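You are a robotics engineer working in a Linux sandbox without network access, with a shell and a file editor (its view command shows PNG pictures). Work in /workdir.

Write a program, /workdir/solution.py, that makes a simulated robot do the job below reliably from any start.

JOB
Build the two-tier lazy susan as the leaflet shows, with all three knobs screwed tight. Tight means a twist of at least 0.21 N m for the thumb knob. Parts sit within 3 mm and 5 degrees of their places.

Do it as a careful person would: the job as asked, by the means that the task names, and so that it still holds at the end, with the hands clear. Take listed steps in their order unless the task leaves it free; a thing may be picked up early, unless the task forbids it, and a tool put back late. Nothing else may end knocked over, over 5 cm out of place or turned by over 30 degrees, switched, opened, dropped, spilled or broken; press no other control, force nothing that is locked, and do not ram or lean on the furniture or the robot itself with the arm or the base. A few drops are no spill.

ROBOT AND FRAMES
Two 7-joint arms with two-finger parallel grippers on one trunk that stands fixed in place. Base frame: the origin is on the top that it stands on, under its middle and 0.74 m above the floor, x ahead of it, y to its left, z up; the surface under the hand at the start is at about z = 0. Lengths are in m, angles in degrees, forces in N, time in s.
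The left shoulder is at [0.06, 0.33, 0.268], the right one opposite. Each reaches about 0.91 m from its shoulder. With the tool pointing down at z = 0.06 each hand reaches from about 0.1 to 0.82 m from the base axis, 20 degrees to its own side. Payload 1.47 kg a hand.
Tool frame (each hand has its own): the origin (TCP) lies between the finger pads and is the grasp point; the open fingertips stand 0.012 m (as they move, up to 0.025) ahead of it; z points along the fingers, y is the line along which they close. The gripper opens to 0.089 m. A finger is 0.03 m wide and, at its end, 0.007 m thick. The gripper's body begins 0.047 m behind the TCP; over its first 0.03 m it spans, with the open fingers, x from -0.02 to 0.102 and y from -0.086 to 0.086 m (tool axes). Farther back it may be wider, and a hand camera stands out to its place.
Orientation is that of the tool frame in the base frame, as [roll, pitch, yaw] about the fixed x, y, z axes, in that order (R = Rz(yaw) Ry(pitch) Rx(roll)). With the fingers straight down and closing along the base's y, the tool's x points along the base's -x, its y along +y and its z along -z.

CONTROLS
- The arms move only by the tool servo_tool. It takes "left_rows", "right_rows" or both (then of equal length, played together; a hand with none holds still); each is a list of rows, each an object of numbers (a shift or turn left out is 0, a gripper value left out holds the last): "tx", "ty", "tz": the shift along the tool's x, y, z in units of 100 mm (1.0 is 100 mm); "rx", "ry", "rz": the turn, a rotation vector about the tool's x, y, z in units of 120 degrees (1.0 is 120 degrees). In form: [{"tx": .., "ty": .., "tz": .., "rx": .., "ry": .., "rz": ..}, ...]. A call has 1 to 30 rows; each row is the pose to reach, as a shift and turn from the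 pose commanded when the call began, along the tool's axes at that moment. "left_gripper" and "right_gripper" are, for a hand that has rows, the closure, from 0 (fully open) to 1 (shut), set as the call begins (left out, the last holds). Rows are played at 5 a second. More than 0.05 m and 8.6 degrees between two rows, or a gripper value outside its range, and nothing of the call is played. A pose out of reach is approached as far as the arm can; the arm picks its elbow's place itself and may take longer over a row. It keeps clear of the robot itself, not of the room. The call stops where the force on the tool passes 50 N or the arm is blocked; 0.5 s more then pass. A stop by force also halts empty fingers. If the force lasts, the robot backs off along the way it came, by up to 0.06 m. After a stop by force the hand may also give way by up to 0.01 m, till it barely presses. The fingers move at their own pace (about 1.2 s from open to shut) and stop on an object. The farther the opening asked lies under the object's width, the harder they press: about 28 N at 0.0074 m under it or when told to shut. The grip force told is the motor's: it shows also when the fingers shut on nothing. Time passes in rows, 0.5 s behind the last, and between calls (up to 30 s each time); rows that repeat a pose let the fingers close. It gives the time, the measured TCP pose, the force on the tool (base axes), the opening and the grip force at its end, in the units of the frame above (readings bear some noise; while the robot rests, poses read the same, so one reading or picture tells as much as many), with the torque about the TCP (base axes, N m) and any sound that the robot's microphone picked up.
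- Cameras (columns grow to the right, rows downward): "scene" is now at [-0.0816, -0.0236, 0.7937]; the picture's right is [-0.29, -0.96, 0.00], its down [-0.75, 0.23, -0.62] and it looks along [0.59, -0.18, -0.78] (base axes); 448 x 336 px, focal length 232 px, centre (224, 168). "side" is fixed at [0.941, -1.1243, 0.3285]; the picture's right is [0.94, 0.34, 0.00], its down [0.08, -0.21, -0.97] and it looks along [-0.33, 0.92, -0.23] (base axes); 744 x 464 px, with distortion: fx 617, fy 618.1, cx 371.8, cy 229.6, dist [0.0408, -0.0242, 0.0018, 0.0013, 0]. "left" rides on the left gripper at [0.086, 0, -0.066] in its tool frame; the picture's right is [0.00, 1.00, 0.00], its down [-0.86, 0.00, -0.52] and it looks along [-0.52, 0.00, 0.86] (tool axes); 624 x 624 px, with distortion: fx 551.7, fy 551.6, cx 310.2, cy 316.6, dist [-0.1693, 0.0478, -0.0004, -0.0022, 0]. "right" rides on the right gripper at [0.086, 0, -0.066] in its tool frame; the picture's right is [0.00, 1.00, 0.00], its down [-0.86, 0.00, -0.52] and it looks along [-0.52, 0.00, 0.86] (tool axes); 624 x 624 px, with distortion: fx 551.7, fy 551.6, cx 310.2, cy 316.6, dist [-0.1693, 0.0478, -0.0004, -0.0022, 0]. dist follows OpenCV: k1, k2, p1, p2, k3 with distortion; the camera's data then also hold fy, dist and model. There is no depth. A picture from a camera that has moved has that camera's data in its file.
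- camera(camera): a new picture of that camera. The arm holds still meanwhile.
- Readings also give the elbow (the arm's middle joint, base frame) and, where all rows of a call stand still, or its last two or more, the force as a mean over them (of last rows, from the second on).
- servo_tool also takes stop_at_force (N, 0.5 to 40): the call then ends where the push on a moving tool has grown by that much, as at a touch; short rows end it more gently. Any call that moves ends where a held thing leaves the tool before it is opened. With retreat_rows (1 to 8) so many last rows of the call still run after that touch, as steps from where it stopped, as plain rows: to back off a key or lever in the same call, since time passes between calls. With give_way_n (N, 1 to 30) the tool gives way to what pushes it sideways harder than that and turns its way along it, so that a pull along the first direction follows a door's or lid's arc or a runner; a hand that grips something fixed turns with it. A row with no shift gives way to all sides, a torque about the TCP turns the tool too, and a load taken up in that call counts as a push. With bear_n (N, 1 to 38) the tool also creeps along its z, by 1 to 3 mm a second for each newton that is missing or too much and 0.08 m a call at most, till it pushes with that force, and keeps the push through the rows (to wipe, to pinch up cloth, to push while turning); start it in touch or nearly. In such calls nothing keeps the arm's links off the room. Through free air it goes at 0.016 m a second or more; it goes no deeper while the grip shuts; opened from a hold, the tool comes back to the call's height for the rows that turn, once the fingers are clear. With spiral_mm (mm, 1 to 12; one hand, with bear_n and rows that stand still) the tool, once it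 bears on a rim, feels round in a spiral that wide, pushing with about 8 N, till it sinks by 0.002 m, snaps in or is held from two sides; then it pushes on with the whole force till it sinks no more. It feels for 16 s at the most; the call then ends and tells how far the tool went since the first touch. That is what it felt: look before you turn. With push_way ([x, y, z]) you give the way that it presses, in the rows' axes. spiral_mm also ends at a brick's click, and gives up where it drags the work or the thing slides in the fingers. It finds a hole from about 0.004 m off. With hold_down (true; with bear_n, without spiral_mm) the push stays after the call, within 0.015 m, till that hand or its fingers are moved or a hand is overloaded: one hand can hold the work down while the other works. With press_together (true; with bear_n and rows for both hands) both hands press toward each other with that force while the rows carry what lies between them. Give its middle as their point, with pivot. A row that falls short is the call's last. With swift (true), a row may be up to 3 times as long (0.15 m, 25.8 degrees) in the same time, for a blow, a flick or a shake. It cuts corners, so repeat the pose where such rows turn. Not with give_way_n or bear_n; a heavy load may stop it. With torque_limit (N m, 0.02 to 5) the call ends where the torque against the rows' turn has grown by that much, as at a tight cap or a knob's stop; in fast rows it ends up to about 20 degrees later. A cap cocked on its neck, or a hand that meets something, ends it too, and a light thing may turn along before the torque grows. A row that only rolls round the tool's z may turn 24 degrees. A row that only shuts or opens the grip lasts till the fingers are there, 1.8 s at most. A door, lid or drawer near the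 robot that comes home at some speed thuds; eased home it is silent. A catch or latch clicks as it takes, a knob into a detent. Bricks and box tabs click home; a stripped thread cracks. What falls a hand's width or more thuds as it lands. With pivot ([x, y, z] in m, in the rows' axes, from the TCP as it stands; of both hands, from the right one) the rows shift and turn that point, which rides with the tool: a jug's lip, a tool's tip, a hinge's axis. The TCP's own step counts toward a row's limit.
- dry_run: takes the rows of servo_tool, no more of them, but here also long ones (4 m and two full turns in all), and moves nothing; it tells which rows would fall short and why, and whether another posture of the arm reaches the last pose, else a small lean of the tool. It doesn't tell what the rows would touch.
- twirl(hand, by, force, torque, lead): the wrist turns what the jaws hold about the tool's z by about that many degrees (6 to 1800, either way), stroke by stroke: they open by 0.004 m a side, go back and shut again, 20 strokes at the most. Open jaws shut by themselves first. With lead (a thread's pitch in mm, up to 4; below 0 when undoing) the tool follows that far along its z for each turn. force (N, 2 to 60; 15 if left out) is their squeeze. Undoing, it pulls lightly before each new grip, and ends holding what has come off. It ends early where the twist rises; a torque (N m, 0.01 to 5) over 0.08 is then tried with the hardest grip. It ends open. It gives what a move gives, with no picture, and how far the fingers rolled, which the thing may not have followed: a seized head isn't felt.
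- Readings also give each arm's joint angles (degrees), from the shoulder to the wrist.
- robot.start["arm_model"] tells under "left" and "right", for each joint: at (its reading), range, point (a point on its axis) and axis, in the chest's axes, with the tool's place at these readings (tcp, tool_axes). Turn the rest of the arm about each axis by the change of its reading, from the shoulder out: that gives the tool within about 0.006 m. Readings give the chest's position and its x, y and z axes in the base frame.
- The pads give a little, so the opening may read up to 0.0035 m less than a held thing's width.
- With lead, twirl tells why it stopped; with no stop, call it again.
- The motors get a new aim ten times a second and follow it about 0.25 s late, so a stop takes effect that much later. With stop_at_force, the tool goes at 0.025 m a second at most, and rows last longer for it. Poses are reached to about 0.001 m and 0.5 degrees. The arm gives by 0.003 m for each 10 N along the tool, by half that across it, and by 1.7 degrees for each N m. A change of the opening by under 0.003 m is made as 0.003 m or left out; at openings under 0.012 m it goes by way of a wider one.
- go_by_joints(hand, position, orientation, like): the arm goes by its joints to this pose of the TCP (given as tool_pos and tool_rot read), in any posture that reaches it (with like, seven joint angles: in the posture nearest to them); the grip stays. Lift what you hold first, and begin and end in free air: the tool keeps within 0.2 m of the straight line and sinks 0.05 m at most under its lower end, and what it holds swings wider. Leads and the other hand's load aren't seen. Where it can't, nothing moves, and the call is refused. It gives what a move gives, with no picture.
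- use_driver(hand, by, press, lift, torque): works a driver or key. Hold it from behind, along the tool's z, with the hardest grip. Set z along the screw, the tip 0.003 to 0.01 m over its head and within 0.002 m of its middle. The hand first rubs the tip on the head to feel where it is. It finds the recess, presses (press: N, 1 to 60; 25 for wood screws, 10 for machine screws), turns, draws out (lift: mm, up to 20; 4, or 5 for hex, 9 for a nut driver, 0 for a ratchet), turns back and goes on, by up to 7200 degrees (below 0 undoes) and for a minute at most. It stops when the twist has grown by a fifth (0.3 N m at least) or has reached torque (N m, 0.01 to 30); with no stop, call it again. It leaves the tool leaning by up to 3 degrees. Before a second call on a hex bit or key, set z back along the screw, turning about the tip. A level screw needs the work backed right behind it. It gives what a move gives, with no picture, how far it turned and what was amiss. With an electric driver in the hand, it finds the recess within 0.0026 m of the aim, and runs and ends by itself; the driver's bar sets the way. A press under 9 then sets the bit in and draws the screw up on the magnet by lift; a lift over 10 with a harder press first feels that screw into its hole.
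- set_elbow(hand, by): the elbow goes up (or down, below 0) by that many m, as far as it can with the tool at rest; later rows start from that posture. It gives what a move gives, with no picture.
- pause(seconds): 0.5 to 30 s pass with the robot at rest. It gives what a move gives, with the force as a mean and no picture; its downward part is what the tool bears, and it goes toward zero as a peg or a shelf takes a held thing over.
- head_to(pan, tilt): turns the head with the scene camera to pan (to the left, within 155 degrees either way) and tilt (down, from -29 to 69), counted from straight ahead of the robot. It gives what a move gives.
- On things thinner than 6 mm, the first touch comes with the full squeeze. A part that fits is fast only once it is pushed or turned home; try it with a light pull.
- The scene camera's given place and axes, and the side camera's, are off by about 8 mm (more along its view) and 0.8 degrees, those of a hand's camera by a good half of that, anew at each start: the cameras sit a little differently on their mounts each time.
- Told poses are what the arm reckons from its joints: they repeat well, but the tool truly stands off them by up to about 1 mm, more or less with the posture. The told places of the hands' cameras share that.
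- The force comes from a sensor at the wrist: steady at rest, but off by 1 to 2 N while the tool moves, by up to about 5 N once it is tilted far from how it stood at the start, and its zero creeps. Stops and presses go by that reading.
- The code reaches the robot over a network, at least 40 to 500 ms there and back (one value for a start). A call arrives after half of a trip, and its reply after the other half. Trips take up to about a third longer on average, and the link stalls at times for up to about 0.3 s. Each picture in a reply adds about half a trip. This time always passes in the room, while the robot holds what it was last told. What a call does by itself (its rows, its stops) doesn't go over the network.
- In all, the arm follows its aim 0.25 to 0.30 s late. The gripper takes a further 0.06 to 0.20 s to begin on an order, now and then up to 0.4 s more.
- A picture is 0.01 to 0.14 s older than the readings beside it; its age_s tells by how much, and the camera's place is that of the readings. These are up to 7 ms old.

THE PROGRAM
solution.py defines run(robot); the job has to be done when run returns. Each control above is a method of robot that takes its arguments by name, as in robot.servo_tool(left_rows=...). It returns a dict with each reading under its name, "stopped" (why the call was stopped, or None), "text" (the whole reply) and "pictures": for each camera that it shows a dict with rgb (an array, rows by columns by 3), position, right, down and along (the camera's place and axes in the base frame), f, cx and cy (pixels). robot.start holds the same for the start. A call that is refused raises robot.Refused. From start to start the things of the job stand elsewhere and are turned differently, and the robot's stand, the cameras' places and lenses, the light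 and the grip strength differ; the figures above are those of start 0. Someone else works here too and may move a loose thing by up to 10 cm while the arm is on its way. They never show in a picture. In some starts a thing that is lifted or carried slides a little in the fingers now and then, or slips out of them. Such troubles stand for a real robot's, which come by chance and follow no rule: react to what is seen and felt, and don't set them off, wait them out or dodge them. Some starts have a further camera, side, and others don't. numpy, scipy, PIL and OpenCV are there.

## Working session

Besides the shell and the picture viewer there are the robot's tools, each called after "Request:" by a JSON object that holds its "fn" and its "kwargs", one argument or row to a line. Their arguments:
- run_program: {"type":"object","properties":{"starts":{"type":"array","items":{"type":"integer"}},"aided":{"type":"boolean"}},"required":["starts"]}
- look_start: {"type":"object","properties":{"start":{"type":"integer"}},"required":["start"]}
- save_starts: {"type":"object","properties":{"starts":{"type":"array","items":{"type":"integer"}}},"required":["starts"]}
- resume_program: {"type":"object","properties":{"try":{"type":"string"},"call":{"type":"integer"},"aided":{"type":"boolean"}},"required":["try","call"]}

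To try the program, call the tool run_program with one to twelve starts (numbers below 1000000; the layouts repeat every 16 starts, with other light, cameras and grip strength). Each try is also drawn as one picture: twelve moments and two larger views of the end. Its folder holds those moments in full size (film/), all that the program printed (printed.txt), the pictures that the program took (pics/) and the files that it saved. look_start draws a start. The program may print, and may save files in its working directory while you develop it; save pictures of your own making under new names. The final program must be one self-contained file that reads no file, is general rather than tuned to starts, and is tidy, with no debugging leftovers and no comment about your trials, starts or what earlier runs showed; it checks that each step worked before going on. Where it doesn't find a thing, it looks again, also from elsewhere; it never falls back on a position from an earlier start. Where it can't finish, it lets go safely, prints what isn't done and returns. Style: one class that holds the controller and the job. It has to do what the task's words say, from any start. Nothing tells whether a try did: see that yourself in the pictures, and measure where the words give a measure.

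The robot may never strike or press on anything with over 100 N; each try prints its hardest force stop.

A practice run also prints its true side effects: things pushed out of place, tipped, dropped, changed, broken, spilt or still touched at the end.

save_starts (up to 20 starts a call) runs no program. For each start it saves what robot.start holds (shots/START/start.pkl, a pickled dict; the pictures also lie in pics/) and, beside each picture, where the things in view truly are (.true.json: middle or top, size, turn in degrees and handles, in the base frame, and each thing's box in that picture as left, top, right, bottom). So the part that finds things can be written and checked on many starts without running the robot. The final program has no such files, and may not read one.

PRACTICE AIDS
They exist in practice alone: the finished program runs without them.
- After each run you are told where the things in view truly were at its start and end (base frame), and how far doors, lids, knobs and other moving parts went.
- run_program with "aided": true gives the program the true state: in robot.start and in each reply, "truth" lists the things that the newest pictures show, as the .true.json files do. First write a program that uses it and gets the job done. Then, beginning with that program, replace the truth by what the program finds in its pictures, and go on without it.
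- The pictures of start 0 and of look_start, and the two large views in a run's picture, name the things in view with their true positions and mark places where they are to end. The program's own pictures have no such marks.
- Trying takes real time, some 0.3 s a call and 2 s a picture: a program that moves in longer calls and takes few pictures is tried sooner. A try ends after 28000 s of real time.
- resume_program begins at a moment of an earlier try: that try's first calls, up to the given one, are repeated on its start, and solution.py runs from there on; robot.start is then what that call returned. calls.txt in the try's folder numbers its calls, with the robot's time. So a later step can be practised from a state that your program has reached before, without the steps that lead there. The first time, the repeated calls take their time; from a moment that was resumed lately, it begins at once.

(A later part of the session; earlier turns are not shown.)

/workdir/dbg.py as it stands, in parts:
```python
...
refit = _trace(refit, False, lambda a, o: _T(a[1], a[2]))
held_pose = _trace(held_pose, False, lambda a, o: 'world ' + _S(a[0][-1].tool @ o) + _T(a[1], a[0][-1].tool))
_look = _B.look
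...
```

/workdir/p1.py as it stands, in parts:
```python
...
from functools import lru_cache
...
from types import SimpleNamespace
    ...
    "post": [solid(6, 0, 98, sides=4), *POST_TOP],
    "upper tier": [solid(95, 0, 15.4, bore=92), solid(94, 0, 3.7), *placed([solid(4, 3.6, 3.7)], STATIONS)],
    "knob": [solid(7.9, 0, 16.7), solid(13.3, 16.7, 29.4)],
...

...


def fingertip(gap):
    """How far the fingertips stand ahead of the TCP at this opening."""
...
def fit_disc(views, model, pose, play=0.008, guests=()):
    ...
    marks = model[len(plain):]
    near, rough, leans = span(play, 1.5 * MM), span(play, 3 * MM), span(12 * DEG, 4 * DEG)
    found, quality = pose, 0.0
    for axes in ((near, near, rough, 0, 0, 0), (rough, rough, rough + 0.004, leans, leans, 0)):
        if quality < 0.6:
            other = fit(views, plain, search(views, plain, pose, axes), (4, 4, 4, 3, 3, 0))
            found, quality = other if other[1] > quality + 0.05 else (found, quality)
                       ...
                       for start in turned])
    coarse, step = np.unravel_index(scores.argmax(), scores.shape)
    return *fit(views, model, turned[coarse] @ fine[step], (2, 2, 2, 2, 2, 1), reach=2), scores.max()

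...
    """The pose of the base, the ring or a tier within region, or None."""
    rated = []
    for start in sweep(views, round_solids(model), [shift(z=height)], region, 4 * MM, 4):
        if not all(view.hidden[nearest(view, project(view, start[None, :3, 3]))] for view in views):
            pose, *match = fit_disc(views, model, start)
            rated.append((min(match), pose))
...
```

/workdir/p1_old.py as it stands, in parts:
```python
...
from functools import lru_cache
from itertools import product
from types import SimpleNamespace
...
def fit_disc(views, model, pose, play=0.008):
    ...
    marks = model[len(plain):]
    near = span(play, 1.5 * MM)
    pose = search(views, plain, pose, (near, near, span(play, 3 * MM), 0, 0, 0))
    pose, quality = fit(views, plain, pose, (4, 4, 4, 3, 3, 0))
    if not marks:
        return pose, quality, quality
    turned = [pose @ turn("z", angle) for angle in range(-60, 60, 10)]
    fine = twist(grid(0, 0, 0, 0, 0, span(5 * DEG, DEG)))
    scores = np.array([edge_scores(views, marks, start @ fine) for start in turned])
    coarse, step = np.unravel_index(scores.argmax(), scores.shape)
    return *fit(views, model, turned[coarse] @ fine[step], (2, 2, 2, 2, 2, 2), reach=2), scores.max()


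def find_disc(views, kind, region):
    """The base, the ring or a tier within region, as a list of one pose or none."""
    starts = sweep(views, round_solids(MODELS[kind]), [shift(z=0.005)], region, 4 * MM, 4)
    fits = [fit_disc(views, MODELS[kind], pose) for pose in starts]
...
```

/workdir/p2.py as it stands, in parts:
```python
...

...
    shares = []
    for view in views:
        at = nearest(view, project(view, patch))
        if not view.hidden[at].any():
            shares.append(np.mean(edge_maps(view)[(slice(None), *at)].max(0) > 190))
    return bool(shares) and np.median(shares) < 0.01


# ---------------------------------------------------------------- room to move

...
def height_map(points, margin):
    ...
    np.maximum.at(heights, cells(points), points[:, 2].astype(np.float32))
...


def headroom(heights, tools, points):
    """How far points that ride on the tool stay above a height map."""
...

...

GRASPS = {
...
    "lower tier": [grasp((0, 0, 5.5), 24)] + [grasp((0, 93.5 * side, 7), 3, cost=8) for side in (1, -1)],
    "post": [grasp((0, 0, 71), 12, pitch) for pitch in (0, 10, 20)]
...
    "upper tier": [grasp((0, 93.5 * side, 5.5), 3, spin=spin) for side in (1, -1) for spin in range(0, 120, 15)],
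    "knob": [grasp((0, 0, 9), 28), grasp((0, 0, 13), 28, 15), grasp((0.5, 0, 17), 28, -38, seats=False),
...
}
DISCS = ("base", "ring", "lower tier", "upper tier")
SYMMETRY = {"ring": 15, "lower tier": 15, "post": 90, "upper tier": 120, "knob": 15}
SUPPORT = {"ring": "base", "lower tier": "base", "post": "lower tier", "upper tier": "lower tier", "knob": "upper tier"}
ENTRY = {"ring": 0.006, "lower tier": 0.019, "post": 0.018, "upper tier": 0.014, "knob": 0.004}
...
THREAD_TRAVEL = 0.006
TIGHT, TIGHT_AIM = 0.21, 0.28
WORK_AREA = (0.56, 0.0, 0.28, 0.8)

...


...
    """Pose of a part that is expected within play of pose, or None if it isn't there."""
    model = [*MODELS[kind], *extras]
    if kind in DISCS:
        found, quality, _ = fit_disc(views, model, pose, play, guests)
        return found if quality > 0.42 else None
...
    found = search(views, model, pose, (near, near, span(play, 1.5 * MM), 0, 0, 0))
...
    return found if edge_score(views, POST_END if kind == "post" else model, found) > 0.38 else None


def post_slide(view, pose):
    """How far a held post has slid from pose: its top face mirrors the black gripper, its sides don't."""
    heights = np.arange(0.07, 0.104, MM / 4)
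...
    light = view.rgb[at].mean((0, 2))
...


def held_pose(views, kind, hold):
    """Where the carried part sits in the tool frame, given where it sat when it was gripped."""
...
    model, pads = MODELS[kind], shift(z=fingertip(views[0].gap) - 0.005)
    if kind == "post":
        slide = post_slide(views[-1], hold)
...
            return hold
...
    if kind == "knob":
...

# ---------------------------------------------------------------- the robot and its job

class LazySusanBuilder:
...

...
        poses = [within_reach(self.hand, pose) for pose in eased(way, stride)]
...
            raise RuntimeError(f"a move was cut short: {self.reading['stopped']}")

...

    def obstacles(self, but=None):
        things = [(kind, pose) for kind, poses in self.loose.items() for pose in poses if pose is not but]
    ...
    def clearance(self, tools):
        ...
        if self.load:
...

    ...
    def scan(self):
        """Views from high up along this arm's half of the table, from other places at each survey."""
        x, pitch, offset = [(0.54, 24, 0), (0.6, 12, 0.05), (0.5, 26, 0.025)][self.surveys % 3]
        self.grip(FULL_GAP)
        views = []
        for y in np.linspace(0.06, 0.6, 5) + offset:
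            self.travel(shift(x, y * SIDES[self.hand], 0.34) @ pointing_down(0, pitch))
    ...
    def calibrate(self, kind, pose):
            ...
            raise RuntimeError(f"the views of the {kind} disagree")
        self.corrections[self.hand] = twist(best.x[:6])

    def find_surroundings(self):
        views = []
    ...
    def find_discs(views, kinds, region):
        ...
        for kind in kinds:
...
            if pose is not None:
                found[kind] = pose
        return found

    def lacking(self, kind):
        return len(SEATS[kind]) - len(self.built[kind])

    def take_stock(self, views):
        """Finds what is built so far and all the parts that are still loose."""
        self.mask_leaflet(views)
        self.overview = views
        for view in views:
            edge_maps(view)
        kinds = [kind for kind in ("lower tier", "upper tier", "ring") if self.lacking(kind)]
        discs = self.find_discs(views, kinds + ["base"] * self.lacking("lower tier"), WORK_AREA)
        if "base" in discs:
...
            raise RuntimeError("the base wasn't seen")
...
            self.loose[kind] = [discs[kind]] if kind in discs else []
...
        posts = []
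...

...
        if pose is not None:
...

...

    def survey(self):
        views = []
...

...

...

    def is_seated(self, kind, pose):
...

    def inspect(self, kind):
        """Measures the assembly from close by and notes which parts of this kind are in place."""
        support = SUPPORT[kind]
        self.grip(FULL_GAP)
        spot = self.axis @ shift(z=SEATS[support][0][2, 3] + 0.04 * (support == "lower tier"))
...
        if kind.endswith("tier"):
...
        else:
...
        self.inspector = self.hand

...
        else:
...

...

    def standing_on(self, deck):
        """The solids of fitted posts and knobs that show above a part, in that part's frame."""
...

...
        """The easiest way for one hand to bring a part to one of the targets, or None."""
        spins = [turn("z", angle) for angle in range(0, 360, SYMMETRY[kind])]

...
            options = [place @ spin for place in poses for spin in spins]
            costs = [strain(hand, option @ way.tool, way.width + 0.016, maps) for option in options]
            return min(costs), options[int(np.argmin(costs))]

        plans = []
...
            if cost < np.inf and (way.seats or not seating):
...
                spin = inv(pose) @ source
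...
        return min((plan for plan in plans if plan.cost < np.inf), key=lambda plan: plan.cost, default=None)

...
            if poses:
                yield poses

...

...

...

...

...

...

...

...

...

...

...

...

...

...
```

View /workdir/v/a.png

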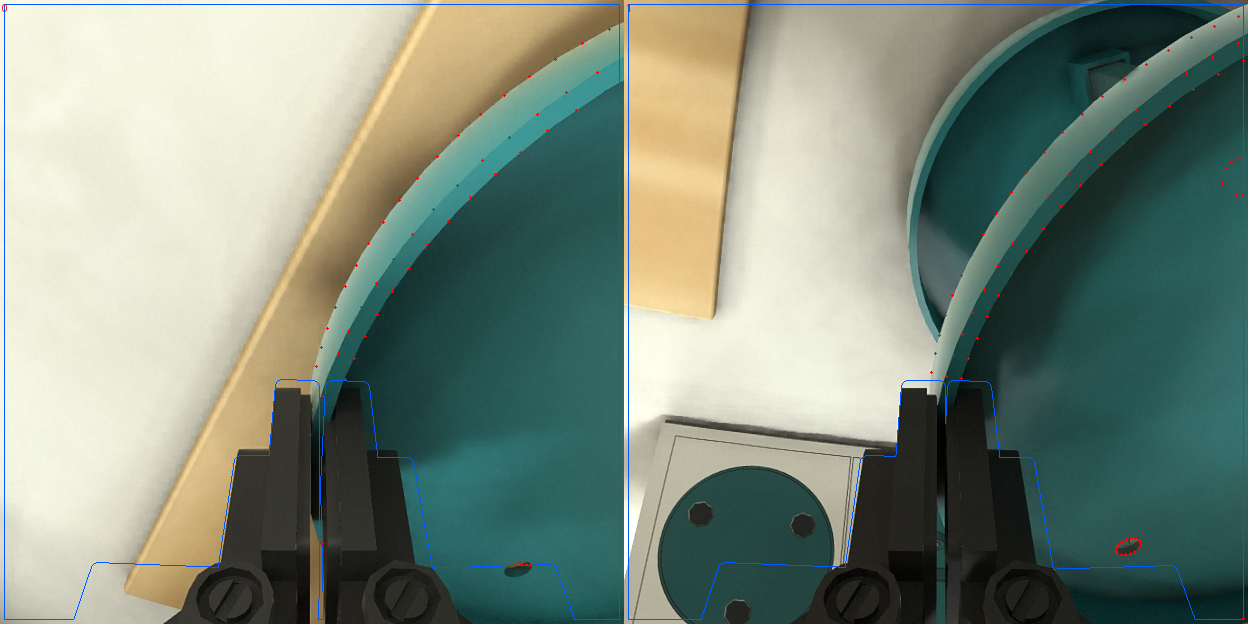

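```bash
cd /workdir && cat > e.py <<'E'
from ed import edit
edit('p2.py',
('def looks_bare(','# ---------------------------------------------------------------- room'),'''def looks_bare(views, points):
    """Whether the pictures show an even surface without any edge under and round these points."""
    patch = np.vstack(points[::25, None] * (1, 1, 0) + grid(span(0.012, 3 * MM), span(0.012, 3 * MM), 0.005))
    shares = []
    for view in views:
        at = nearest(view, project(view, patch))
        if not view.hidden[at].any():
            shares.append(np.mean(edge_maps(view)[(slice(None), *at)].max(0) > 190))
    return bool(shares) and np.median(shares) < 0.01


''',
'''    size = 2 * round(margin / CELL) + 1
    return cv2.dilate(heights, cv2.getStructuringElement(cv2.MORPH_ELLIPSE, (size, size)))
''','''    return cv2.dilate(heights, round_kernel(2 * round(margin / CELL) + 1))
''',
'''    placed = apply(tools, points)
    return (placed[..., 2] - heights[cells(placed)]).min(-1)''','''    points = apply(tools, points)
    return (points[..., 2] - heights[cells(points)]).min(-1)''',
('GRASPS = {','SUPPORT = {'),'''GRASPS = {
    "ring": [grasp((0, 46 * side, 4.5), 18) for side in (1, -1)],
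    "lower tier": [grasp((0, 0, 5.5), 24)] + [grasp((0, 93.5 * side, 7), 3, cost=8) for side in (1, -1)],
    "post": [grasp((0, 0, 71), 12, pitch) for pitch in (0, 10, 20)]
            + [grasp((6.8, 0, z), 12, -38, seats=False) for z in (62, 78)]
            + [grasp((-3, 0, z), 12, -90, seats=False) for z in (50, 25, 75)],
    "upper tier": [grasp((0, 93.5 * side, 5.5), 3, spin=spin) for side in (1, -1) for spin in range(0, 120, 15)],
    "knob": [grasp((0, 0, 9), 28), grasp((0, 0, 13), 28, 15), grasp((0.5, 0, 17), 28, -38, seats=False),
             grasp((-7, 0, 22), 28, -85, seats=False), grasp((0, 0, 7.5), 16, 142, seats=False),
             grasp((0, 0, 13), 16, 180, seats=False)],
}
DISCS = ("base", "ring", "lower tier", "upper tier")
SYMMETRY = {"ring": 15, "lower tier": 15, "post": 90, "upper tier": 120, "knob": 15}
''',
('def refit(','# ---------------------------------------------------------------- the robot'),'''def resting(kind, pose):
    """The pose, raised or lowered till the part would rest on one of the boards."""
    return shift(z=BOARD_HEIGHT - apply(pose, CLOUDS[kind])[:, 2].min()) @ pose


def refit(views, kind, pose, play=0.006, extras=(), guests=()):
    """Pose of a part that is expected within play of pose, or None if it isn't there."""
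    model = [*MODELS[kind], *extras]
    if kind in DISCS:
        found, quality, _ = fit_disc(views, model, pose, play, guests)
        return found if quality > 0.42 else None
    near = span(min(play, 0.006), MM)
    found = search(views, model, pose, (near, near, span(play, 1.5 * MM), 0, 0, 0))
    lean = 0.2 if abs(pose[2, 2]) > 0.999 else 4
    found, _ = fit(views, model, found, (3, 3, 3, lean, lean, 8 * (kind == "post")), found @ middle_of(kind), reach=6)
    return found if edge_score(views, POST_END if kind == "post" else model, found) > 0.38 else None


def post_slide(view, pose):
    """How far a held post has slid from pose: its top face mirrors the black gripper, its sides don't."""
    heights = np.arange(0.07, 0.104, MM / 4)
    face = apply(pose, grid(0, 0, heights)) + grid(0.006, span(2 * MM, MM), 0)[:, None]
    at = nearest(view, project(view, face))
    light = view.rgb[at].mean((0, 2))
    steps = np.flatnonzero((light[5:] < 0.65 * light[:-5]) & (view.hidden[at][2, 5:] == 0))
    return 0.0995 - heights[steps[0]] if len(steps) else 0.0


def held_pose(views, kind, hold):
    """Where the carried part sits in the tool frame, given where it sat when it was gripped."""
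    views = [SimpleNamespace(**{**vars(view), "pose": inv(view.tool) @ view.pose}) for view in views]
    model, pads = MODELS[kind], shift(z=fingertip(views[0].gap) - 0.005)
    if kind == "post":
        slide = post_slide(views[-1], hold)
        if slide < 0.004:
            return hold
        views = [view for view in views if abs(post_slide(view, hold) - slide) < 0.002]
        leans = (0, 0, 0, span(1.5 * DEG, DEG / 4), span(6 * DEG, DEG / 4), 0)
        return search(views, model, hold @ shift(z=-slide), leans, pads)
    views = views[-1:]
    if kind == "knob":
        slid = search(views, model, hold, (0, 0, np.arange(32) * MM / 2, 0, 0, 0), pads)
        moved = slid[2, 3] > hold[2, 3] + 0.002 and edge_score(views, model, slid) > edge_score(views, model, hold) + 0.15
        return slid if moved else hold
    slides = (span(3 * MM, 1.5 * MM), span(MM, MM), np.arange(8) * MM, span(8 * DEG, DEG), span(8 * DEG, 2 * DEG), 0)
    kept, slid = (fit(views, model, start, (0.5, 0.7, 0.7, 2, 1, 1), pads, reach=6)
                  for start in (hold, search(views, model, hold, slides, pads)))
    return slid[0] if slid[1] > kept[1] + 0.15 else kept[0]


''',
'THREAD_TRAVEL = 0.006\n','BOARD_HEIGHT = 0.009\nTHREAD_TRAVEL = 0.006\n',
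('    def glide(','    def obstacles('),'''    def glide(self, way, stride, **options):
        poses = [within_reach(self.hand, pose) for pose in eased(way, stride)]
        if not self.follow(poses + poses[-1:], **options):
            raise RuntimeError(f"a move was cut short: {self.reading['stopped']}")

    def move(self, goal):
        """A short straight move close to things, which ends if the tool meets one."""
        self.glide([coordinates(self.hand, pose) for pose in (self.tool, goal)], 0.005, stop_at_force=12)

''',
'''            points = np.vstack([points, apply(self.load.hold, CLOUDS[self.load.kind])])
        return headroom(np.maximum(height_map(self.obstacles(), 0.014), 0.02), np.array(tools), points)''',
'''            slid = shift(z=0.016 * (self.load.kind == "post")) @ self.load.hold
            points = np.vstack([points, apply(slid, CLOUDS[self.load.kind])])
        return headroom(np.maximum(height_map(self.obstacles(), 0.014), 0.03), np.array(tools), points)''',
'[(0.54, 24, 0), (0.6, 10, 0.05), (0.5, 26, 0.025)]','[(0.54, 24, 0), (0.6, 12, 0.05), (0.5, 26, 0.025)]',
'np.linspace(0.06, 0.6, 5) - offset','np.linspace(0.06, 0.6, 5) + offset',
'''        self.corrections[self.hand] = twist(best.x[:6])
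        return np.std(best.fun)
''','''        self.corrections[self.hand] = twist(best.x[:6])
''',
('            for pose in find_disc([without','    def lacking('),'''            pose = find_disc([without(view, found.items()) for view in views], MODELS[kind], region)
            if pose is not None:
                found[kind] = pose
        return found

''',
('    def take_stock(','    def survey('),'''    def take_stock(self, views):
        """Finds what is built so far and all the parts that are still loose."""
        self.mask_leaflet(views)
        self.overview = views
        for view in views:
            edge_maps(view)
        kinds = [kind for kind in ("lower tier", "upper tier", "ring") if self.lacking(kind)]
        discs = self.find_discs(views, kinds + ["base"] * self.lacking("lower tier"), WORK_AREA)
        if "base" in discs:
            self.axis, self.built["base"] = levelled(discs["base"]), SEATS["base"]
        elif self.axis is None:
            raise RuntimeError("the base wasn't seen")
        elif self.built["lower tier"]:
            self.find_carousel(views)
        for kind in DISCS[1:]:
            self.loose[kind] = [discs[kind]] if kind in discs else []
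        self.loose["knob"] = self.off_seats("knob", find_knobs(views, WORK_AREA))
        posts = []
        for candidates, least in ((standing_posts, 0.43), (fallen_posts, 0.53)):
            if len(posts) < self.lacking("post"):
                posts += self.off_seats("post", find_posts(views, candidates(views, WORK_AREA), least))
        self.loose["post"] = posts

    def find_carousel(self, views):
        deck = self.top_deck()
        region = (*self.axis[:2, 3], 0.1, 0.1)
        pose = find_disc(views, round_solids(MODELS[deck]), region, SEATS[deck][0][2, 3])
        if pose is not None:
            self.axis = shift(*(pose - self.axis)[:2, 3]) @ self.axis

    def top_deck(self):
        return "upper tier" if self.built["upper tier"] else "lower tier"

''',
('    def is_seated(','    def standing_on('),'''    def offsets(self, kind, pose):
        """How far a part is beside and above its nearest seat, however the carousel is turned."""
        x, _, z = SEATS[kind][0][:3, 3]
        return abs(apart(pose, self.axis) - x), pose[2, 3] - self.axis[2, 3] - z

    def off_seats(self, kind, poses):
        return [pose for pose in poses if tilt_of(pose) > 20 or np.any(np.abs(self.offsets(kind, pose)) > (0.01, 0.025))]

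    def is_seated(self, kind, pose):
        beside, above = self.offsets(kind, pose)
        return beside < 0.003 and tilt_of(pose) < 3 and above < 0.0035 + THREAD_TRAVEL * (kind == "knob")

    def inspect(self, kind):
        """Measures the assembly from close by and notes which parts of this kind are in place."""
        support = SUPPORT[kind]
        self.grip(FULL_GAP)
        spot = self.axis @ shift(z=SEATS[support][0][2, 3] + 0.04 * (support == "lower tier"))
        swing = 45 + 10 * (self.surveys % 3)
        views = [self.look_at(spot, 0.25, heading, 15) for heading in (swing, -swing)]
        self.loose[kind] = self.off_seats(kind, self.loose[kind])
        if kind.endswith("tier"):
            self.inspect_tier(views, kind)
        else:
            self.inspect_seats(views, kind)
        self.inspector = self.hand

    def inspect_tier(self, views, kind):
        pose = refit(views, kind, self.axis @ SEATS[kind][0], 0.009, self.standing_on(kind))
        self.built[kind] = []
        if pose is None:
            self.measure_deck(views, SUPPORT[kind])
        elif self.is_seated(kind, shift(*(self.axis - pose)[:2, 3]) @ pose):
            self.built[kind] = SEATS[kind]
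            self.follow_deck(pose)
        else:
            self.loose[kind] = [pose]

    def inspect_seats(self, views, kind):
        deck = SUPPORT[kind]
        vacant = [inv(self.axis @ SEATS[deck][0]) @ seat for seat in self.free_seats(kind)]
        self.measure_deck(views, deck, placed(MODELS[kind], vacant))
        self.built[kind] = []
        for seat in SEATS[kind]:
            pose = refit(views, kind, self.axis @ seat, 0.009)
            if pose is not None and self.is_seated(kind, pose):
                self.built[kind].append(seat @ shift(z=self.offsets(kind, pose)[1] * (kind == "knob")))
            elif pose is not None:
                self.loose[kind].insert(0, pose)
        self.measure_deck(views, deck)

    def measure_deck(self, views, deck, guests=()):
        seat = self.axis @ SEATS[deck][0]
        pose = refit(views, deck, seat, 0.009, self.standing_on(deck), guests)
        if pose is None:
            raise RuntimeError(f"the {deck} isn't where it was")
        self.follow_deck(pose)
        self.axis[2, 3] = np.clip(self.axis[2, 3] + pose[2, 3] - seat[2, 3], -0.002, 0.002)

    def follow_deck(self, pose):
        self.axis = shift(*pose[:2, 3], self.axis[2, 3]) @ turn("z", yaw_of(pose))

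''',
('    def plan(','    # ------------------------------------------------------------ handling'),'''    def plan(self, kind, pose, targets, maps, seating=True):
        """The easiest way for one hand to bring a part to one of the targets, or None."""
        spins = [turn("z", angle) for angle in range(0, 360, SYMMETRY[kind])]

        def easiest(hand, way, poses):
            options = [place @ spin for place in poses for spin in spins]
            costs = [strain(hand, option @ way.tool, way.width + 0.016, maps) for option in options]
            return min(costs), options[int(np.argmin(costs))]

        plans = []
        for hand, way in product(SIDES, GRASPS[kind] if targets else []):
            cost, source = easiest(hand, way, [pose])
            if cost < np.inf and (way.seats or not seating):
                more, target = easiest(hand, way, targets)
                cost += more + way.cost + 0.5 * (hand != self.hand)
                spin = inv(pose) @ source
                plans.append(Plan(cost, hand, kind, pose, spin @ way.tool, way.width, target @ inv(spin)))
        return min((plan for plan in plans if plan.cost < np.inf), key=lambda plan: plan.cost, default=None)

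    def bare_places(self, kind, attitudes, toward, but=None):
        """Yields, spot by spot and nearest first, the poses in which a part could be put down there."""
        heights = height_map(self.obstacles(but), 0.03)
        spots = [shift(x, y) for x, y in grid(np.arange(0.36, 0.72, 0.03), span(0.66, 0.03))
                 if (self.table.find_simplex(grid((x - 0.01, x + 0.04), y)) >= 0).all()]
        for spot in sorted(spots, key=lambda spot: apart(spot, toward)):
            poses = [resting(kind, spot @ attitude @ inv(middle_of(kind))) for attitude in attitudes]
            poses = [pose for pose in poses if apart(spot, self.axis) > 0.17 and headroom(heights, pose, CLOUDS[kind]) > 0
                     and looks_bare(self.overview, apply(pose, CLOUDS[kind]))]
            if poses:
                yield poses

    def plan_aside(self, kind, pose, toward):
        """A plan to stand a part on a bare spot, or else to lay it where it can be stood up next."""
        maps = self.maps(but=pose)
        stands = sum(islice(self.bare_places(kind, [np.eye(4)], toward, pose), 0, 40, 3), [])
        for stand in stands:
            if plan := self.plan(kind, pose, [stand], maps, seating=False):
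                return plan
        on_side = [turn("yz", (90, angle)) for angle in range(0, 360, 30)]
        roomy = [maps[1] * (maps[1] > 0.05) - 0.002] * 2
        for lies in islice(self.bare_places(kind, on_side, toward, pose), 0, 40, 2):
            lies = [lie for lie in lies if all(self.plan(kind, lie, stands[:4], these, False) for these in (maps, roomy))]
            if plan := self.plan(kind, pose, lies, maps, seating=False):
                return plan
        raise RuntimeError(f"no hand can take hold of the {kind}")

''',
'''        middle = pose @ shift(z=MODELS[kind][-1].z1 / 2)
        views = [self.look_at(middle, 0.26 if kind.endswith("tier") else 0.2, heading - np.copysign(60, heading), 5)]
''','''        distance = 0.26 if kind.endswith("tier") else 0.2
        views = [self.look_at(pose @ middle_of(kind), distance, heading - np.copysign(60, heading), 5)]
''',
('''        view = self.look()
        hold = inv(view.tool) @ pose
''','    def release('),'''        hold = inv(self.look().tool) @ pose
        hold = shift(y=-(hold @ plan.grasp)[1, 3]) @ hold
        if plan.width < 0.005:
            hold = shift(z=0.02) @ turn("x", np.copysign(RIM_SAG, hold[1, 3])) @ shift(z=-0.02) @ hold
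        self.load = SimpleNamespace(kind=kind, gripped=hold, hold=hold, width=self.gap, origin=pose, views=[])
        self.loose[kind] = [other for other in self.loose[kind] if other is not plan.pose]
        self.move(shift(z=0.028) @ self.tool)

    def check_load(self):
        """Makes sure that the part is still held well and sees how it sits in the fingers."""
        load = self.load
        if self.gap < load.width / 2:
            raise RuntimeError(f"the {load.kind} slipped out of the fingers")
        load.views = [*load.views[-1:], self.look()]
        load.hold = held_pose(load.views, load.kind, load.gripped)
        if load.kind != "post" and norm((load.hold - load.gripped)[:3, 3]) > 0.004:
            raise RuntimeError(f"the {load.kind} slid in the fingers")
        return load.views[-1]

    def lower_load(self, target, height):
        """Lowers the load from height onto target; returns whether it went home without catching."""
        self.move(shift(z=height) @ target @ inv(self.load.hold))
        before = self.torque()
        self.descend(height + 0.004)
        levered = self.load.kind == "upper tier" and norm(self.torque() - before) > 0.22
        return (self.tool @ self.load.hold - target)[2, 3] < 0.001 + 0.4 * ENTRY[self.load.kind] and not levered

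''',
('    def release(','    def sight_seat('),'''    def release(self):
        """Opens the fingers and lifts them off the part."""
        kind, pose = self.load.kind, self.tool @ self.load.hold
        self.loose[kind].insert(0, pose)
        self.grip(self.load.width + 0.011)
        self.load = None
        lowest = apply(self.tool, hand_points(round(self.gap, 3)))[:, 2].min()
        self.move(shift(z=apply(pose, CLOUDS[kind])[:, 2].max() + 0.015 - lowest) @ self.tool)

    def seat_load(self, target):
        """Brings the load over its seat, lines it up by sight and lowers it home."""
        kind = self.load.kind
        self.travel(shift(z=ENTRY[kind] + (0.018 if kind in DISCS else 0.034)) @ target @ inv(self.load.hold))
        for dx, dy in ((0, 0), (0, 0), (1.2, 0), (-1.2, 0), (0, 1.2), (0, -1.2), (2.7, 0), (-2.7, 0), (4.4, 0), (-4.4, 0)):
            for _ in range(3):
                target = self.sight_seat(self.check_load()) @ target
                goal = shift(z=ENTRY[kind] + 0.006) @ target @ inv(self.load.hold)
                if norm(goal[:3, 3] - self.tool[:3, 3]) < 0.002 and angle_between(goal, self.tool) < 1.5:
                    break
                self.move(goal)
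            aside = shift(*self.tool[:2, :2] @ (dx * MM, dy * MM))
            if self.lower_load(aside @ target, ENTRY[kind] + 0.005):
                return self.release()
            self.move(goal)
        raise RuntimeError(f"the {kind} didn't go into its place")

''',
('    def set_aside(','    def turn_carousel('),'''    def set_aside(self, kind, pose, toward):
        plan = self.plan_aside(kind, pose, toward)
        self.pick(plan)
        self.put_down(plan.target)

    def put_down(self, target):
        self.travel(shift(z=0.028) @ target @ inv(self.load.hold))
        self.descend(0.042, 1.5 * MM)
        self.release()

''',
'''        top = "upper tier" if self.built["upper tier"] else "lower tier"
        rim = SEATS[top][0][2, 3] + MODELS[top][0].z1
        sweep_ = np.linspace(''','''        rim = SEATS[self.top_deck()][0][2, 3] + MODELS[self.top_deck()][0].z1
        steps = np.linspace(''','for step in sweep_]','for step in steps]',
('    def arrange(','    # ------------------------------------------------------------ screwing'),'''    def arrange(self, kind):
        """A plan for the next part of this kind; turns the carousel or regrips the part where needed."""
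        for _ in range(6):
            parts = [(pose, self.maps(but=pose)) for pose in self.loose[kind][:self.lacking(kind)]]
            if not parts:
                raise RuntimeError(f"no loose {kind} was seen")
            for angle in sorted(range(-180, 180, 20), key=abs) if self.built["lower tier"] else [0]:
                plans = [self.plan(kind, pose, self.free_seats(kind, angle), maps) for pose, maps in parts]
                if any(plans):
                    break
            if not any(plans):
                pose, _ = parts[self.surveys % len(parts)]
                self.set_aside(kind, pose, shift(0.5, pose[1, 3]) if tilt_of(pose) > 20 else shift(0.45))
            elif angle:
                self.turn_carousel(np.clip(angle + np.copysign(20, angle), -120, 120))
            else:
                return min(filter(None, plans), key=lambda plan: plan.cost)
        raise RuntimeError(f"the {kind} can't be brought to its place")

    def add(self, kind):
        """Puts all parts of a kind in their places and checks each by sight."""
        if kind in ("ring", "lower tier"):
            self.clear_space()
        if self.inspector is None and (self.built["ring"] or self.surveys):
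            self.inspect(kind)
        for _ in range(12):
            if not self.lacking(kind):
                return
            plan = self.arrange(kind)
            self.use(plan.hand)
            if self.inspector == plan.hand:
                self.pick(plan)
                self.seat_load(plan.target)
            self.inspect(kind)
            if len(self.loose[kind]) < self.lacking(kind) <= self.seen[kind] - len(self.built[kind]):
                raise RuntimeError(f"a {kind} has left its place")
        raise RuntimeError(f"the {kind} doesn't stay in its place")

    def clear_space(self):
        """Moves knobs away that the tiers would put out of the hand's reach."""
        for pose in self.loose["knob"][:3]:
            if apart(pose, self.axis) < 0.135:
                self.set_aside("knob", pose, pose)

''',
'''        return self.reading[self.hand + "_wrist_torque"][2]''','''        return np.array(self.reading[self.hand + "_wrist_torque"])''')
s=open('p2.py').read()
a=s.index('    def ease_off');b=s.index('    # ------------------------------------------------------------ the job')
s=s[:a]+s[a:b].replace('self.torque()','self.torque()[2]').replace('        return twists\n','')+s[b:]
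open('p2.py','w').write(s)
edit('p2.py',
'''            if len(self.loose[kind]) < self.lacking(kind) <= self.seen[kind] - len(self.built[kind]):
                raise RuntimeError(f"a {kind} has left its place")
''','''            if len(self.loose[kind] + self.built[kind]) < known:
                raise RuntimeError(f"a {kind} has left its place")
''',
'''            plan = self.arrange(kind)
            self.use(plan.hand)
''','''            plan = self.arrange(kind)
            known = len(self.loose[kind] + self.built[kind])
            self.use(plan.hand)
''',
'''        self.reach_knob(station)
        start, rest''','''        self.add("knob")
        self.reach_knob(station)
        start, rest''',
('    def let_go(','    def attempt('),'''    def refuge(self):
        """Where to put the load down when a step has failed."""
        load, maps = self.load, self.maps()
        attitude = shift(*-load.origin[:3, 3]) @ load.origin
        for pose, in [] if load.kind in DISCS else self.bare_places(load.kind, [attitude], shift(0.5, load.origin[1, 3])):
            if strain(self.hand, pose @ inv(load.hold), 0.04, maps) < np.inf:
                return pose
        return load.origin

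    def let_go(self):
        """Puts down what is still held, opens the fingers and lifts the hand clear."""
        for _ in range(2):
            with suppress(RuntimeError):
                if self.load and self.gap > self.load.width / 2:
                    self.put_down(self.refuge())
        self.load = None
        self.grip(min(self.gap + 0.014, FULL_GAP))
        with suppress(RuntimeError):
            self.move(shift(z=np.clip(0.22 - self.tool[2, 3], 0.01, 0.1)) @ self.tool)

''')
edit('p1.py','from itertools import product','from itertools import islice, product',
'def find_disc(views, kind, region, height=0.005):','def find_disc(views, model, region, height=0.006):',
'sweep(views, round_solids(MODELS[kind]), [shift(z=height)]','sweep(views, round_solids(model), [shift(z=height)]',
'fit_disc(views, MODELS[kind], start)','fit_disc(views, model, start)','    global RAT; RAT = rated\n','',
'def fingertip(','''def middle_of(kind):
    return shift(z=max(shape.z1 for shape in MODELS[kind]) / 2)


def fingertip(''')
edit('p2.py','BOARD_HEIGHT = 0.009\n','BOARD_HEIGHT = 0.009\nRIM_SAG = 1.8\n')
edit('dbg.py',"'world ' + _S(a[0].tool @ o[0]) + _T(a[1], a[0].tool))","'world ' + _S(a[0][-1].tool @ o) + _T(a[1], a[0][-1].tool))")
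E
python3 e.py && sh mk.sh && python3 --version
```

```text
Python 3.13.15
```

```bash
cd /workdir && cat > e.py <<'E'
from ed import edit
edit('p2.py',
'        roomy = [maps[1] * (maps[1] > 0.05) - 0.002] * 2\n','',
'if all(self.plan(kind, lie, stands[:4], these, False) for these in (maps, roomy))]','if self.plan(kind, lie, stands[:4], [maps[1]] * 2, seating=False)]',
('    def offsets(','    def inspect('),'''    def rise(self, kind, pose):
        """How far a part stands above the height of its seat."""
        return (pose - self.axis @ SEATS[kind][0])[2, 3]

    def off_seats(self, kind, poses):
        """Those of the poses that are nowhere near a seat, however the carousel is turned."""
        return [pose for pose in poses if abs(apart(pose, self.axis) - SEATS[kind][0][0, 3]) > 0.01
                or abs(self.rise(kind, pose)) > 0.025 or tilt_of(pose) > 20]

    def is_seated(self, kind, pose):
        return tilt_of(pose) < 3 and self.rise(kind, pose) < 0.0035 + THREAD_TRAVEL * (kind == "knob")

''',
'self.is_seated(kind, shift(*(self.axis - pose)[:2, 3]) @ pose)','self.is_seated(kind, pose)',
'self.offsets(kind, pose)[1] * (kind == "knob")','self.rise(kind, pose) * (kind == "knob")',
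('    def clear_space(','    # ------------------------------------------------------------ screwing'),'''    def clear_space(self):
        """Moves away what lies on the base, and knobs that the tiers would put out of the hand's reach."""
        for kind, room in (("lower tier", 0.1), ("ring", 0.06), ("knob", 0.135)):
            for pose in self.off_seats(kind, self.loose[kind][:3]):
                if apart(pose, self.axis) < room:
                    self.set_aside(kind, pose, pose)

''',
'''        for _ in range(2):
            with suppress(RuntimeError):
                if self.load and self.gap > self.load.width / 2:
                    self.put_down(self.refuge())
''','''        with suppress(RuntimeError):
            if self.holding():
                self.put_down(self.refuge())
        if self.holding():
            self.descend(0.18, 2 * MM)
''',
'''        if self.gap < load.width / 2:
''','''        if not self.holding():
''',
'''    def check_load(self):''','''    def holding(self):
        return self.load is not None and self.gap > self.load.width / 2

    def check_load(self):''',
'''    # ------------------------------------------------------------ the job
''','''    def check_knobs(self):
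        """Looks whether all knobs have run down onto the tier, and screws any that hasn't."""
        self.inspect("knob")
        self.add("knob")
        for station in range(3):
            if self.rise("knob", self.axis @ self.built["knob"][station]) > THREAD_TRAVEL / 2:
                self.screw(station)

    # ------------------------------------------------------------ the job
''',
'''        for self.hand in SIDES:''','''        steps += [("check the knobs", self.check_knobs)]
        for self.hand in SIDES:''')
edit('p1.py','other = fit(views, plain, search(views, plain, pose, axes), (4, 4, 4, 3, 3, 0))','other = fit(views, plain, search(views, plain, pose, axes), (4, 4, 4, 3, 3, 0), reach=reach)',
'for axes in ((near, near, rough, 0, 0, 0), (rough, rough, rough + 0.004, leans, leans, 0)):','for axes, reach in (((near, near, rough, 0, 0, 0), 4), ((rough, rough, rough + 0.004, leans, leans, 0), 6)):',
'span(12 * DEG, 4 * DEG)\n','span(12 * DEG, 3 * DEG)\n')
E
python3 e.py; cat >> dv.py <<'E'
def fake(R,n):
    m=metas(R)[n];B=LazySusanBuilder.__new__(LazySusanBuilder)
    B.axis=m['axis'].copy();B.built={k:[min(SEATS[k],key=lambda s:apart(s,p)) for p in v] for k,v in m['built'].items()};B.loose={k:list(v) for k,v in m['loose'].items()};B.hand=m['hand'];B.leaflet=m['leaflet'];B.surveys=0;B.load=None
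    B.clutter=leaflet_points(B.leaflet);B.grip=lambda g:None
    return B
E
cat > t15.py <<'E'
from dv import *
import dv,sys
sc={}
_es=dv.edge_score
def es(views,model,pose):
    s=_es(views,model,pose);last.append((s,pose));return s
dv.edge_score=es
for R in sys.argv[1:] or RUNS:
    M=list(metas(R).values());ins=[m for m in M if 'inspect' in m['by']]
    kinds=[l.split('inspect: ')[1].strip() for l in open(rundir(R)+'/log.txt') if 'inspect:' in l]
    print('\n'+R[9:],end=': ')
    for a,b,kind in zip(ins[::2],ins[1::2],kinds):
        vs=[V(R,a['n']),V(R,b['n'])];B=fake(R,a['n']);it=iter(vs);B.look_at=lambda *x:next(it);last=[]
        if kind.endswith('tier'): B.built[kind]=[]
        elif 'add' in a['by']: B.built[kind]=B.built[kind][:-1]
        B.axis[2,3]=np.clip(B.axis[2,3],-.002,.002)
        try: B.inspect(kind)
        except RuntimeError as e: print('[%d %s]'%(a['n'],e),end=' ');continue
        T=[t for t in truths(vs,kind) if abs(norm(t[:2]-B.axis[:2,3]*1e3)-SEATS[kind][0][0,3]*1e3)<5 and abs(t[2]-SEATS[kind][0][2,3]*1e3-2)<6 and t[4]<5]
        d=max([min(norm(t[:2]-(B.axis@s)[:2,3]*1e3) for s in SEATS[kind]) for t in T],default=0)
        for s,p in last: sc.setdefault((kind,any(norm(t[:2]-p[:2,3]*1e3)<12 for t in T)),[]).append(s)
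        if len(T)!=len(B.built[kind]) or d>2.5: print('[%d %s true %d found %d d%.1f]'%(a['n'],kind,len(T),len(B.built[kind]),d),end=' ')
        else: print(kind[0],end='')
        if kind=='knob':
            for s in B.built[kind]:
                t=min(T,key=lambda t:norm(t[:2]-(B.axis@s)[:2,3]*1e3));sc.setdefault('kz',[]).append(s[2,3]*1e3-t[2])
print()
for k,v in sc.items(): print(k,len(v),np.percentile(v,[0,5,50,95,100]))
E
time python3 t15.py
```

```text
2: rrllpppppuukkkkkkkkkkk
0: rrll[139 post true 1 found 2 d0.6] [190 post true 2 found 3 d0.9] p[244 the lower tier isn't where it was] ukkkkkkkkkkk
1: [56 the base isn't where it was] rrrlp[218 post true 1 found 2 d1.6] [245 post true 2 found 3 d1.6] ppukkkk[457 knob true 2 found 1 d1.9] [463 knob true 2 found 2 d2.9] k[515 knob true 2 found 2 d2.6] kk[603 knob true 3 found 3 d2.5] k[663 knob true 3 found 3 d2.5] 
3: rrllpppuukkkkkkkkkkkkk
4: rrrlppppp[339 post true 1 found 2 d0.9] pp[426 post true 1 found 2 d1.3] pp[513 post true 1 found 3 d0.9] p
7: rrllpppukkkkkkkkkkkkkkk[697 knob true 3 found 3 d2.5] kkkkkkkk
10: rrlpppppp[344 the lower tier isn't where it was] [374 the lower tier isn't where it was] [404 the lower tier isn't where it was] [434 the lower tier isn't where it was] [464 the lower tier isn't where it was] [494 the lower tier isn't where it was] [524 the lower tier isn't where it was] [554 the lower tier isn't where it was] 
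('post', False) 56 [0.09 0.11 0.17 0.39 0.4 ]
('post', True) 58 [0.65 0.72 0.76 0.8  0.81]
('knob', False) 71 [0.   0.14 0.18 0.27 0.31]
('knob', True) 145 [0.09 0.67 0.75 0.79 0.82]
kz 144 [-10.78  -2.35  -0.99   0.61   1.18]
real	1m54.576s
user	1m45.795s
sys	0m6.577s
```

```bash
cd /workdir && cat > e.py <<'E'
from ed import edit
edit('p2.py','''    return found if edge_score(views, POST_END if kind == "post" else model, found) > 0.38 else None''',
'''    shapes, least = (POST_END, 0.5) if kind == "post" else (model, 0.38)
    return found if edge_score(views, shapes, found) > least else None''')
E
python3 e.py; cat > t16.py <<'E'
from dv import *
for R,n in (('012_start0',244),('012_start0',274),('012_start10',344),('012_start1',457)):
    vs=[V(R,n),V(R,n+2)];B=fake(R,n);seat=B.axis@SEATS['upper tier'][0]
    p,*q=fit_disc(vs,MODELS['upper tier']+B.standing_on('upper tier'),seat,.009);print(R,n,S(p),np.array(q),truths(vs,'upper tier'),truths(vs,'knob') if n==457 else '')
    p,q=fit(vs,MODELS['upper tier'],p,(4,4,4,3,3,1),reach=5);print('   again',S(p),round(q,2))
o=[]
for R in RUNS:
  for kind,org,pre,g,c in picks(R):
    if kind=='post': o.append([edge_score([V(R,n)],POST_END,org) for n in (pre[0],pre[-1])])
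print(np.percentile(o,[0,10,50],axis=0))
E
python3 t16.py
```

```text
012_start0 244 (541.8 -166.2 123.6 y-43.4 t0.9) [0.4  0.28] [array([ 539., -166.,  114., -135.,    8.])] 
   again (541.7 -166.1 124.4 y-43.2 t1.5) 0.4
012_start0 274 (539.1 -165.5 133.3 y-44.6 t7.5) [0.82 0.65] [array([ 539., -166.,  114., -135.,    8.])] 
   again (539.2 -165.5 133.3 y-44.6 t7.5) 0.88
012_start10 344 (497.9 -76.5 125.8 y58.0 t0.6) [0.27 0.23] [array([497., -90.,  36., -41.,  36.])] 
   again (497.8 -76.5 125.3 y58.0 t0.8) 0.29
012_start1 457 (522.1 245.7 127.8 y12.8 t0.3) [0.85 0.28] [array([521., 246., 126., -90.,   0.])] [array([698., 532.,   9., -18.,   0.]), array([488., 187., 136., -79.,   1.]), array([587., 245., 136.,  -9.,   0.])]
   again (522.1 245.7 127.8 y12.6 t0.4) 0.89
[[0.47 0.56]
 [0.53 0.58]
 [0.62 0.64]]
```

```bash
cd /workdir && cat > e.py <<'E'
from ed import edit
edit('p1.py','[solid(95, 0, 15.4, bore=92), solid(94, 0, 3.7), *placed([solid(4, 3.6, 3.7)], STATIONS)]','[solid(95, 0, 15.8, bore=92), solid(94, 0, 4), *placed([solid(4, 3.9, 4)], STATIONS)]',
('    near, rough, leans = span(play','    coarse, step = '),'''    near = span(play, 1.5 * MM)
    level = search(views, plain, pose, (near, near, span(play, 3 * MM), 0, 0, 0))
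    found, quality = fit(views, plain, level, (4, 4, 4, 3, 3, 0))
    for about_x, about_y in grid(span(7 * DEG, 7 * DEG), span(7 * DEG, 7 * DEG)):
        if 0.2 < quality < 0.58:
            leaning, _ = fit(views, plain, pose @ twist((0, 0, 0.008, about_x, about_y, 0)), (8, 8, 8, 6, 6, 0), reach=14)
            other = fit(views, plain, leaning, (4, 4, 4, 3, 3, 0))
            found, quality = other if other[1] > quality + 0.08 else (found, quality)
    if not marks:
        return found, quality, quality
    turned = [found @ turn("z", angle) for angle in range(-60, 60, 10)]
    fine = twist(grid(0, 0, span(1.5 * MM, 1.5 * MM), 0, 0, span(5 * DEG, DEG)))
    scores = np.array([sum(edge_scores(views, shapes, start @ fine).reshape(3, -1).max(0)
                           for shapes in (marks, guests) if shapes) for start in turned])
''')
edit('p2.py','(POST_END, 0.5) if','(POST_END, 0.48) if')
E
python3 e.py; python3 t16.py | grep -v again | cut -c1-130; (python3 t13.py | sed 's/  */ /g' | grep -o " u[0-9.]*" | tr -d '\n') & time python3 t15.py | sed 's/\[[0-9]* the lower tier isn.t where it was\]/X/g'; wait
```

```text
012_start0 244 (540.3 -165.4 132.5 y-44.2 t7.3) [0.75 0.61] [array([ 539., -166.,  114., -135.,    8.])] 
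012_start0 274 (539.2 -165.4 132.9 y-44.6 t7.5) [0.83 0.65] [array([ 539., -166.,  114., -135.,    8.])] 
012_start10 344 (497.7 -76.6 124.3 y57.7 t1.1) [0.28 0.23] [array([497., -90.,  36., -41.,  36.])] 
012_start1 457 (522.1 245.7 127.2 y12.4 t0.5) [0.86 0.29] [array([521., 246., 126., -90.,   0.])] [array([698., 532.,   9., -18., 
[[0.47 0.56]
 [0.53 0.58]
 [0.62 0.64]]

2: rrllpppppuukkkkkkkkkkk
0: rrllpppuukkkkkkkkkkk
1: [56 the base isn't where it was] rrrlpppppukkkk[457 knob true 2 found 1 d2.0] [463 knob true 2 found 2 d2.9] k[515 knob true 2 found 2 d2.8] kk[603 knob true 3 found 3 d2.5] kk
3: rrllpppuukkkkkkkkkkkkk
4: rrrlppppppppppppp
7: rrllpppukkkkkkkkkkkkkkk[697 knob true 3 found 3 d2.5] kkkkkkkk
10: rrlppppppX X X X X X X X 
('post', False) 56 [0.09 0.11 0.17 0.4  0.43]
('post', True) 58 [0.65 0.72 0.77 0.8  0.81]
('knob', False) 71 [0.   0.14 0.18 0.27 0.3 ]
('knob', True) 145 [0.1  0.67 0.75 0.79 0.82]
kz 144 [-10.61  -2.04  -0.63   0.58   1.11]Traceback (most recent call last):
  File "/workdir/t13.py", line 19, in <module>
    print('%s%.1f'%(kind[0],max(es,default=0)),'(%.1f)'%dv.DBG[0] if kind=='post' else '',end=' ')
                                                        ^^^^^^
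AttributeError: module 'dv' has no attribute 'DBG'. Did you mean: 'DEG'?

real	1m30.946s
user	1m32.636s
sys	0m1.185s
```

```bash
cd /workdir && sed -i "s/'(%.1f)'%dv.DBG\[0\] if kind=='post' else '',//; s/'' if kind in DISCS else np.r_\[dv.DBG\].round(2),//" t13.py && cat > t16.py <<'E'
from dv import *
R,n='012_start1',457
vs=[V(R,n),V(R,n+2)];B=fake(R,n);print(S(B.axis),[S(s) for s in B.built['knob']],[m['by'][-3:] for k,m in metas(R).items() if 455<=k<=465])
p=shift(.5221,.2457,.1265)
for name,sh in (('holes',MODELS['upper tier'][2:]),('believed',B.standing_on('upper tier')),('knobs',placed(MODELS['knob'],[s@shift(z=.01) for s in STATIONS]))):
    print(name,np.array([edge_score(vs,sh,p@turn('z',a)) for a in range(-6,18,2)]))
mont([draw(v,[('upper tier',p),(placed(MODELS['knob'],[s@shift(z=.01) for s in STATIONS]),p)]) for v in vs],'v/a.png',2,.8)
E
python3 t16.py;  python3 t13.py | sed 's/  */ /g' | grep -o " u[0-9][0-9.]*" | tr -d '\n'
```

```text
(521.1 246.4 1.0 y-27.0 t0.0) ['(66.0 0.0 130.0 y0.0 t0.0)'] [['add', 'inspect', 'look_at'], ['add', 'inspect', 'look_at'], ['add', 'inspect', 'look_at'], ['add', 'inspect', 'look_at']]
holes [0.08 0.06 0.06 0.06 0.14 0.21 0.24 0.15 0.22 0.27 0.24 0.13]
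believed [0.09 0.07 0.07 0.04 0.07 0.1  0.16 0.19 0.22 0.26 0.24 0.19]
knobs [0.07 0.13 0.24 0.47 0.46 0.23 0.12 0.07 0.06 0.05 0.04 0.04]
 u0.8 u1.2 u1.4 u7.0 u0.8 u1.3 u1.3
```

View /workdir/v/a.png

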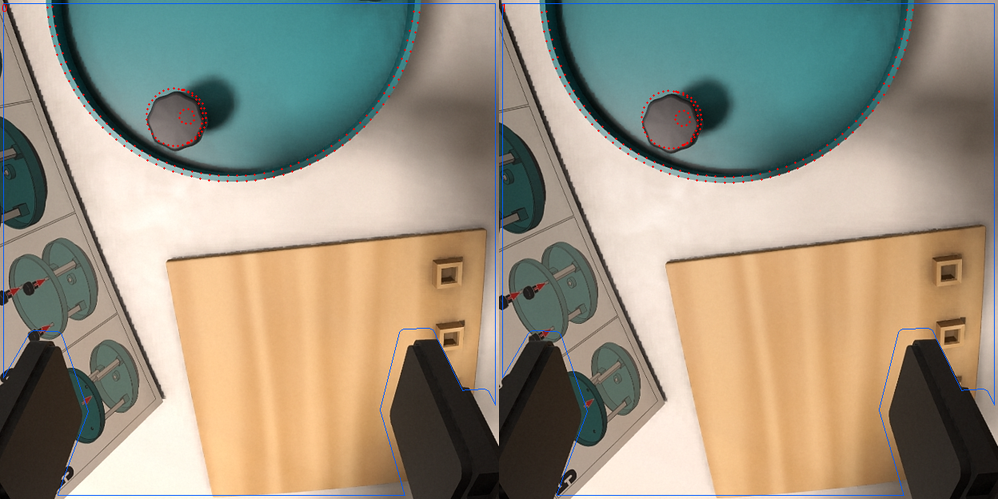

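```bash
cd /workdir && awk '$1>=453 && $1<=464' runs/012_start1/moves.txt | sed 's/ F .* gap/ gap/' | cut -c1-220; cat > t16.py <<'E'
from dv import *
for R in RUNS:
    o=[]
    for n,m in metas(R).items():
        if 'inspect' in m['by']:
            z=.126 if m['built']['upper tier'] else .06 if m['built']['lower tier'] else 0
            c=(inv(m['told'])@m['axis']@shift(z=z))[:3,3];o.append((m['hand'][0],round(np.degrees(np.arctan2(norm(c[:2]),c[2]))/5)*5,round(norm(c)*20)*5))
    print(R[9:],sorted(set(o))[-99:])
E
python3 t16.py | tr -d "' "
```

```text
 453 1048.7 servo r n7  pos [0.6, -0.5498, 0.3394] rot [-180.0, -10.1, 0.1] gap 0.0889 gf 0.0 j [101, -33, -102, 83, -31, 79, -3]  {'stops so far': '1, the hardest at 57 N'}
 455 1052.6 servo r n1 {'_gripper': 0.0} pos [0.6, -0.5496, 0.3395] rot [-180.0, -10.1, 0.1] gap 0.0889 gf 0.1 j [101, -33, -102, 83, -31, 79, -3]  {'stops so far': '1, the hardest at 57 N'}
 456 1057.6 servo r n23  pos [0.5132, 0.117, 0.2873] rot [-178.3, -12.6, 82.7] gap 0.0889 gf 0.1 j [175, -57, -92, 73, -53, 86, -13]  {'right hand out of reach, approached as far as the arm can': 'row 19 (row 19: joint 1
 458 1059.5 servo r n17  pos [0.5141, 0.117, 0.2875] rot [-178.3, -12.6, 81.7] gap 0.0889 gf 0.0 j [175, -58, -90, 73, -55, 87, -11]  {'right hand out of reach, approached as far as the arm can': 'row 2 (row 2: joint 1 a
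 460 1065.4 servo r n20  pos [0.4973, -0.4997, 0.3288] rot [-180.0, 0.3, -15.3] gap 0.0889 gf 0.0 j [86, -52, -69, 98, -49, 101, 31]  {'stops so far': '1, the hardest at 57 N'}
 461 1066.5 servo l n1 {'_gripper': 0.0} pos [0.5, 0.4993, 0.3306] rot [179.9, 0.0, 15.0] gap 0.0889 gf 0.0 j [60, -8, -77, 102, -8, 80, 0]  {'stops so far': '1, the hardest at 57 N'}
 462 1069.5 servo l n10  pos [0.5244, 0.2473, 0.2796] rot [-179.8, -14.9, 34.7] gap 0.0889 gf 0.0 j [56, -11, -39, 120, -22, 61, 62]  {'stops so far': '1, the hardest at 57 N'}
 464 1074.9 servo l n19  pos [0.524, 0.2423, 0.2805] rot [-179.8, -14.8, -55.2] gap 0.0889 gf 0.0 j [75, -20, -62, 121, -9, 58, -38]  {'stops so far': '1, the hardest at 57 N'}
2[(l,0,25),(l,5,20),(r,0,25),(r,5,20)]
0[(l,0,25),(l,5,20),(r,0,25),(r,5,20)]
1[(l,0,25),(l,5,20),(r,5,25),(r,10,25),(r,30,25)]
3[(l,0,25),(l,5,20),(r,0,25),(r,5,20)]
4[(l,0,25),(r,0,25),(r,5,20)]
7[(l,0,25),(r,0,25),(r,5,20)]
10[(l,0,25),(l,5,20),(r,0,25),(r,5,20)]
```

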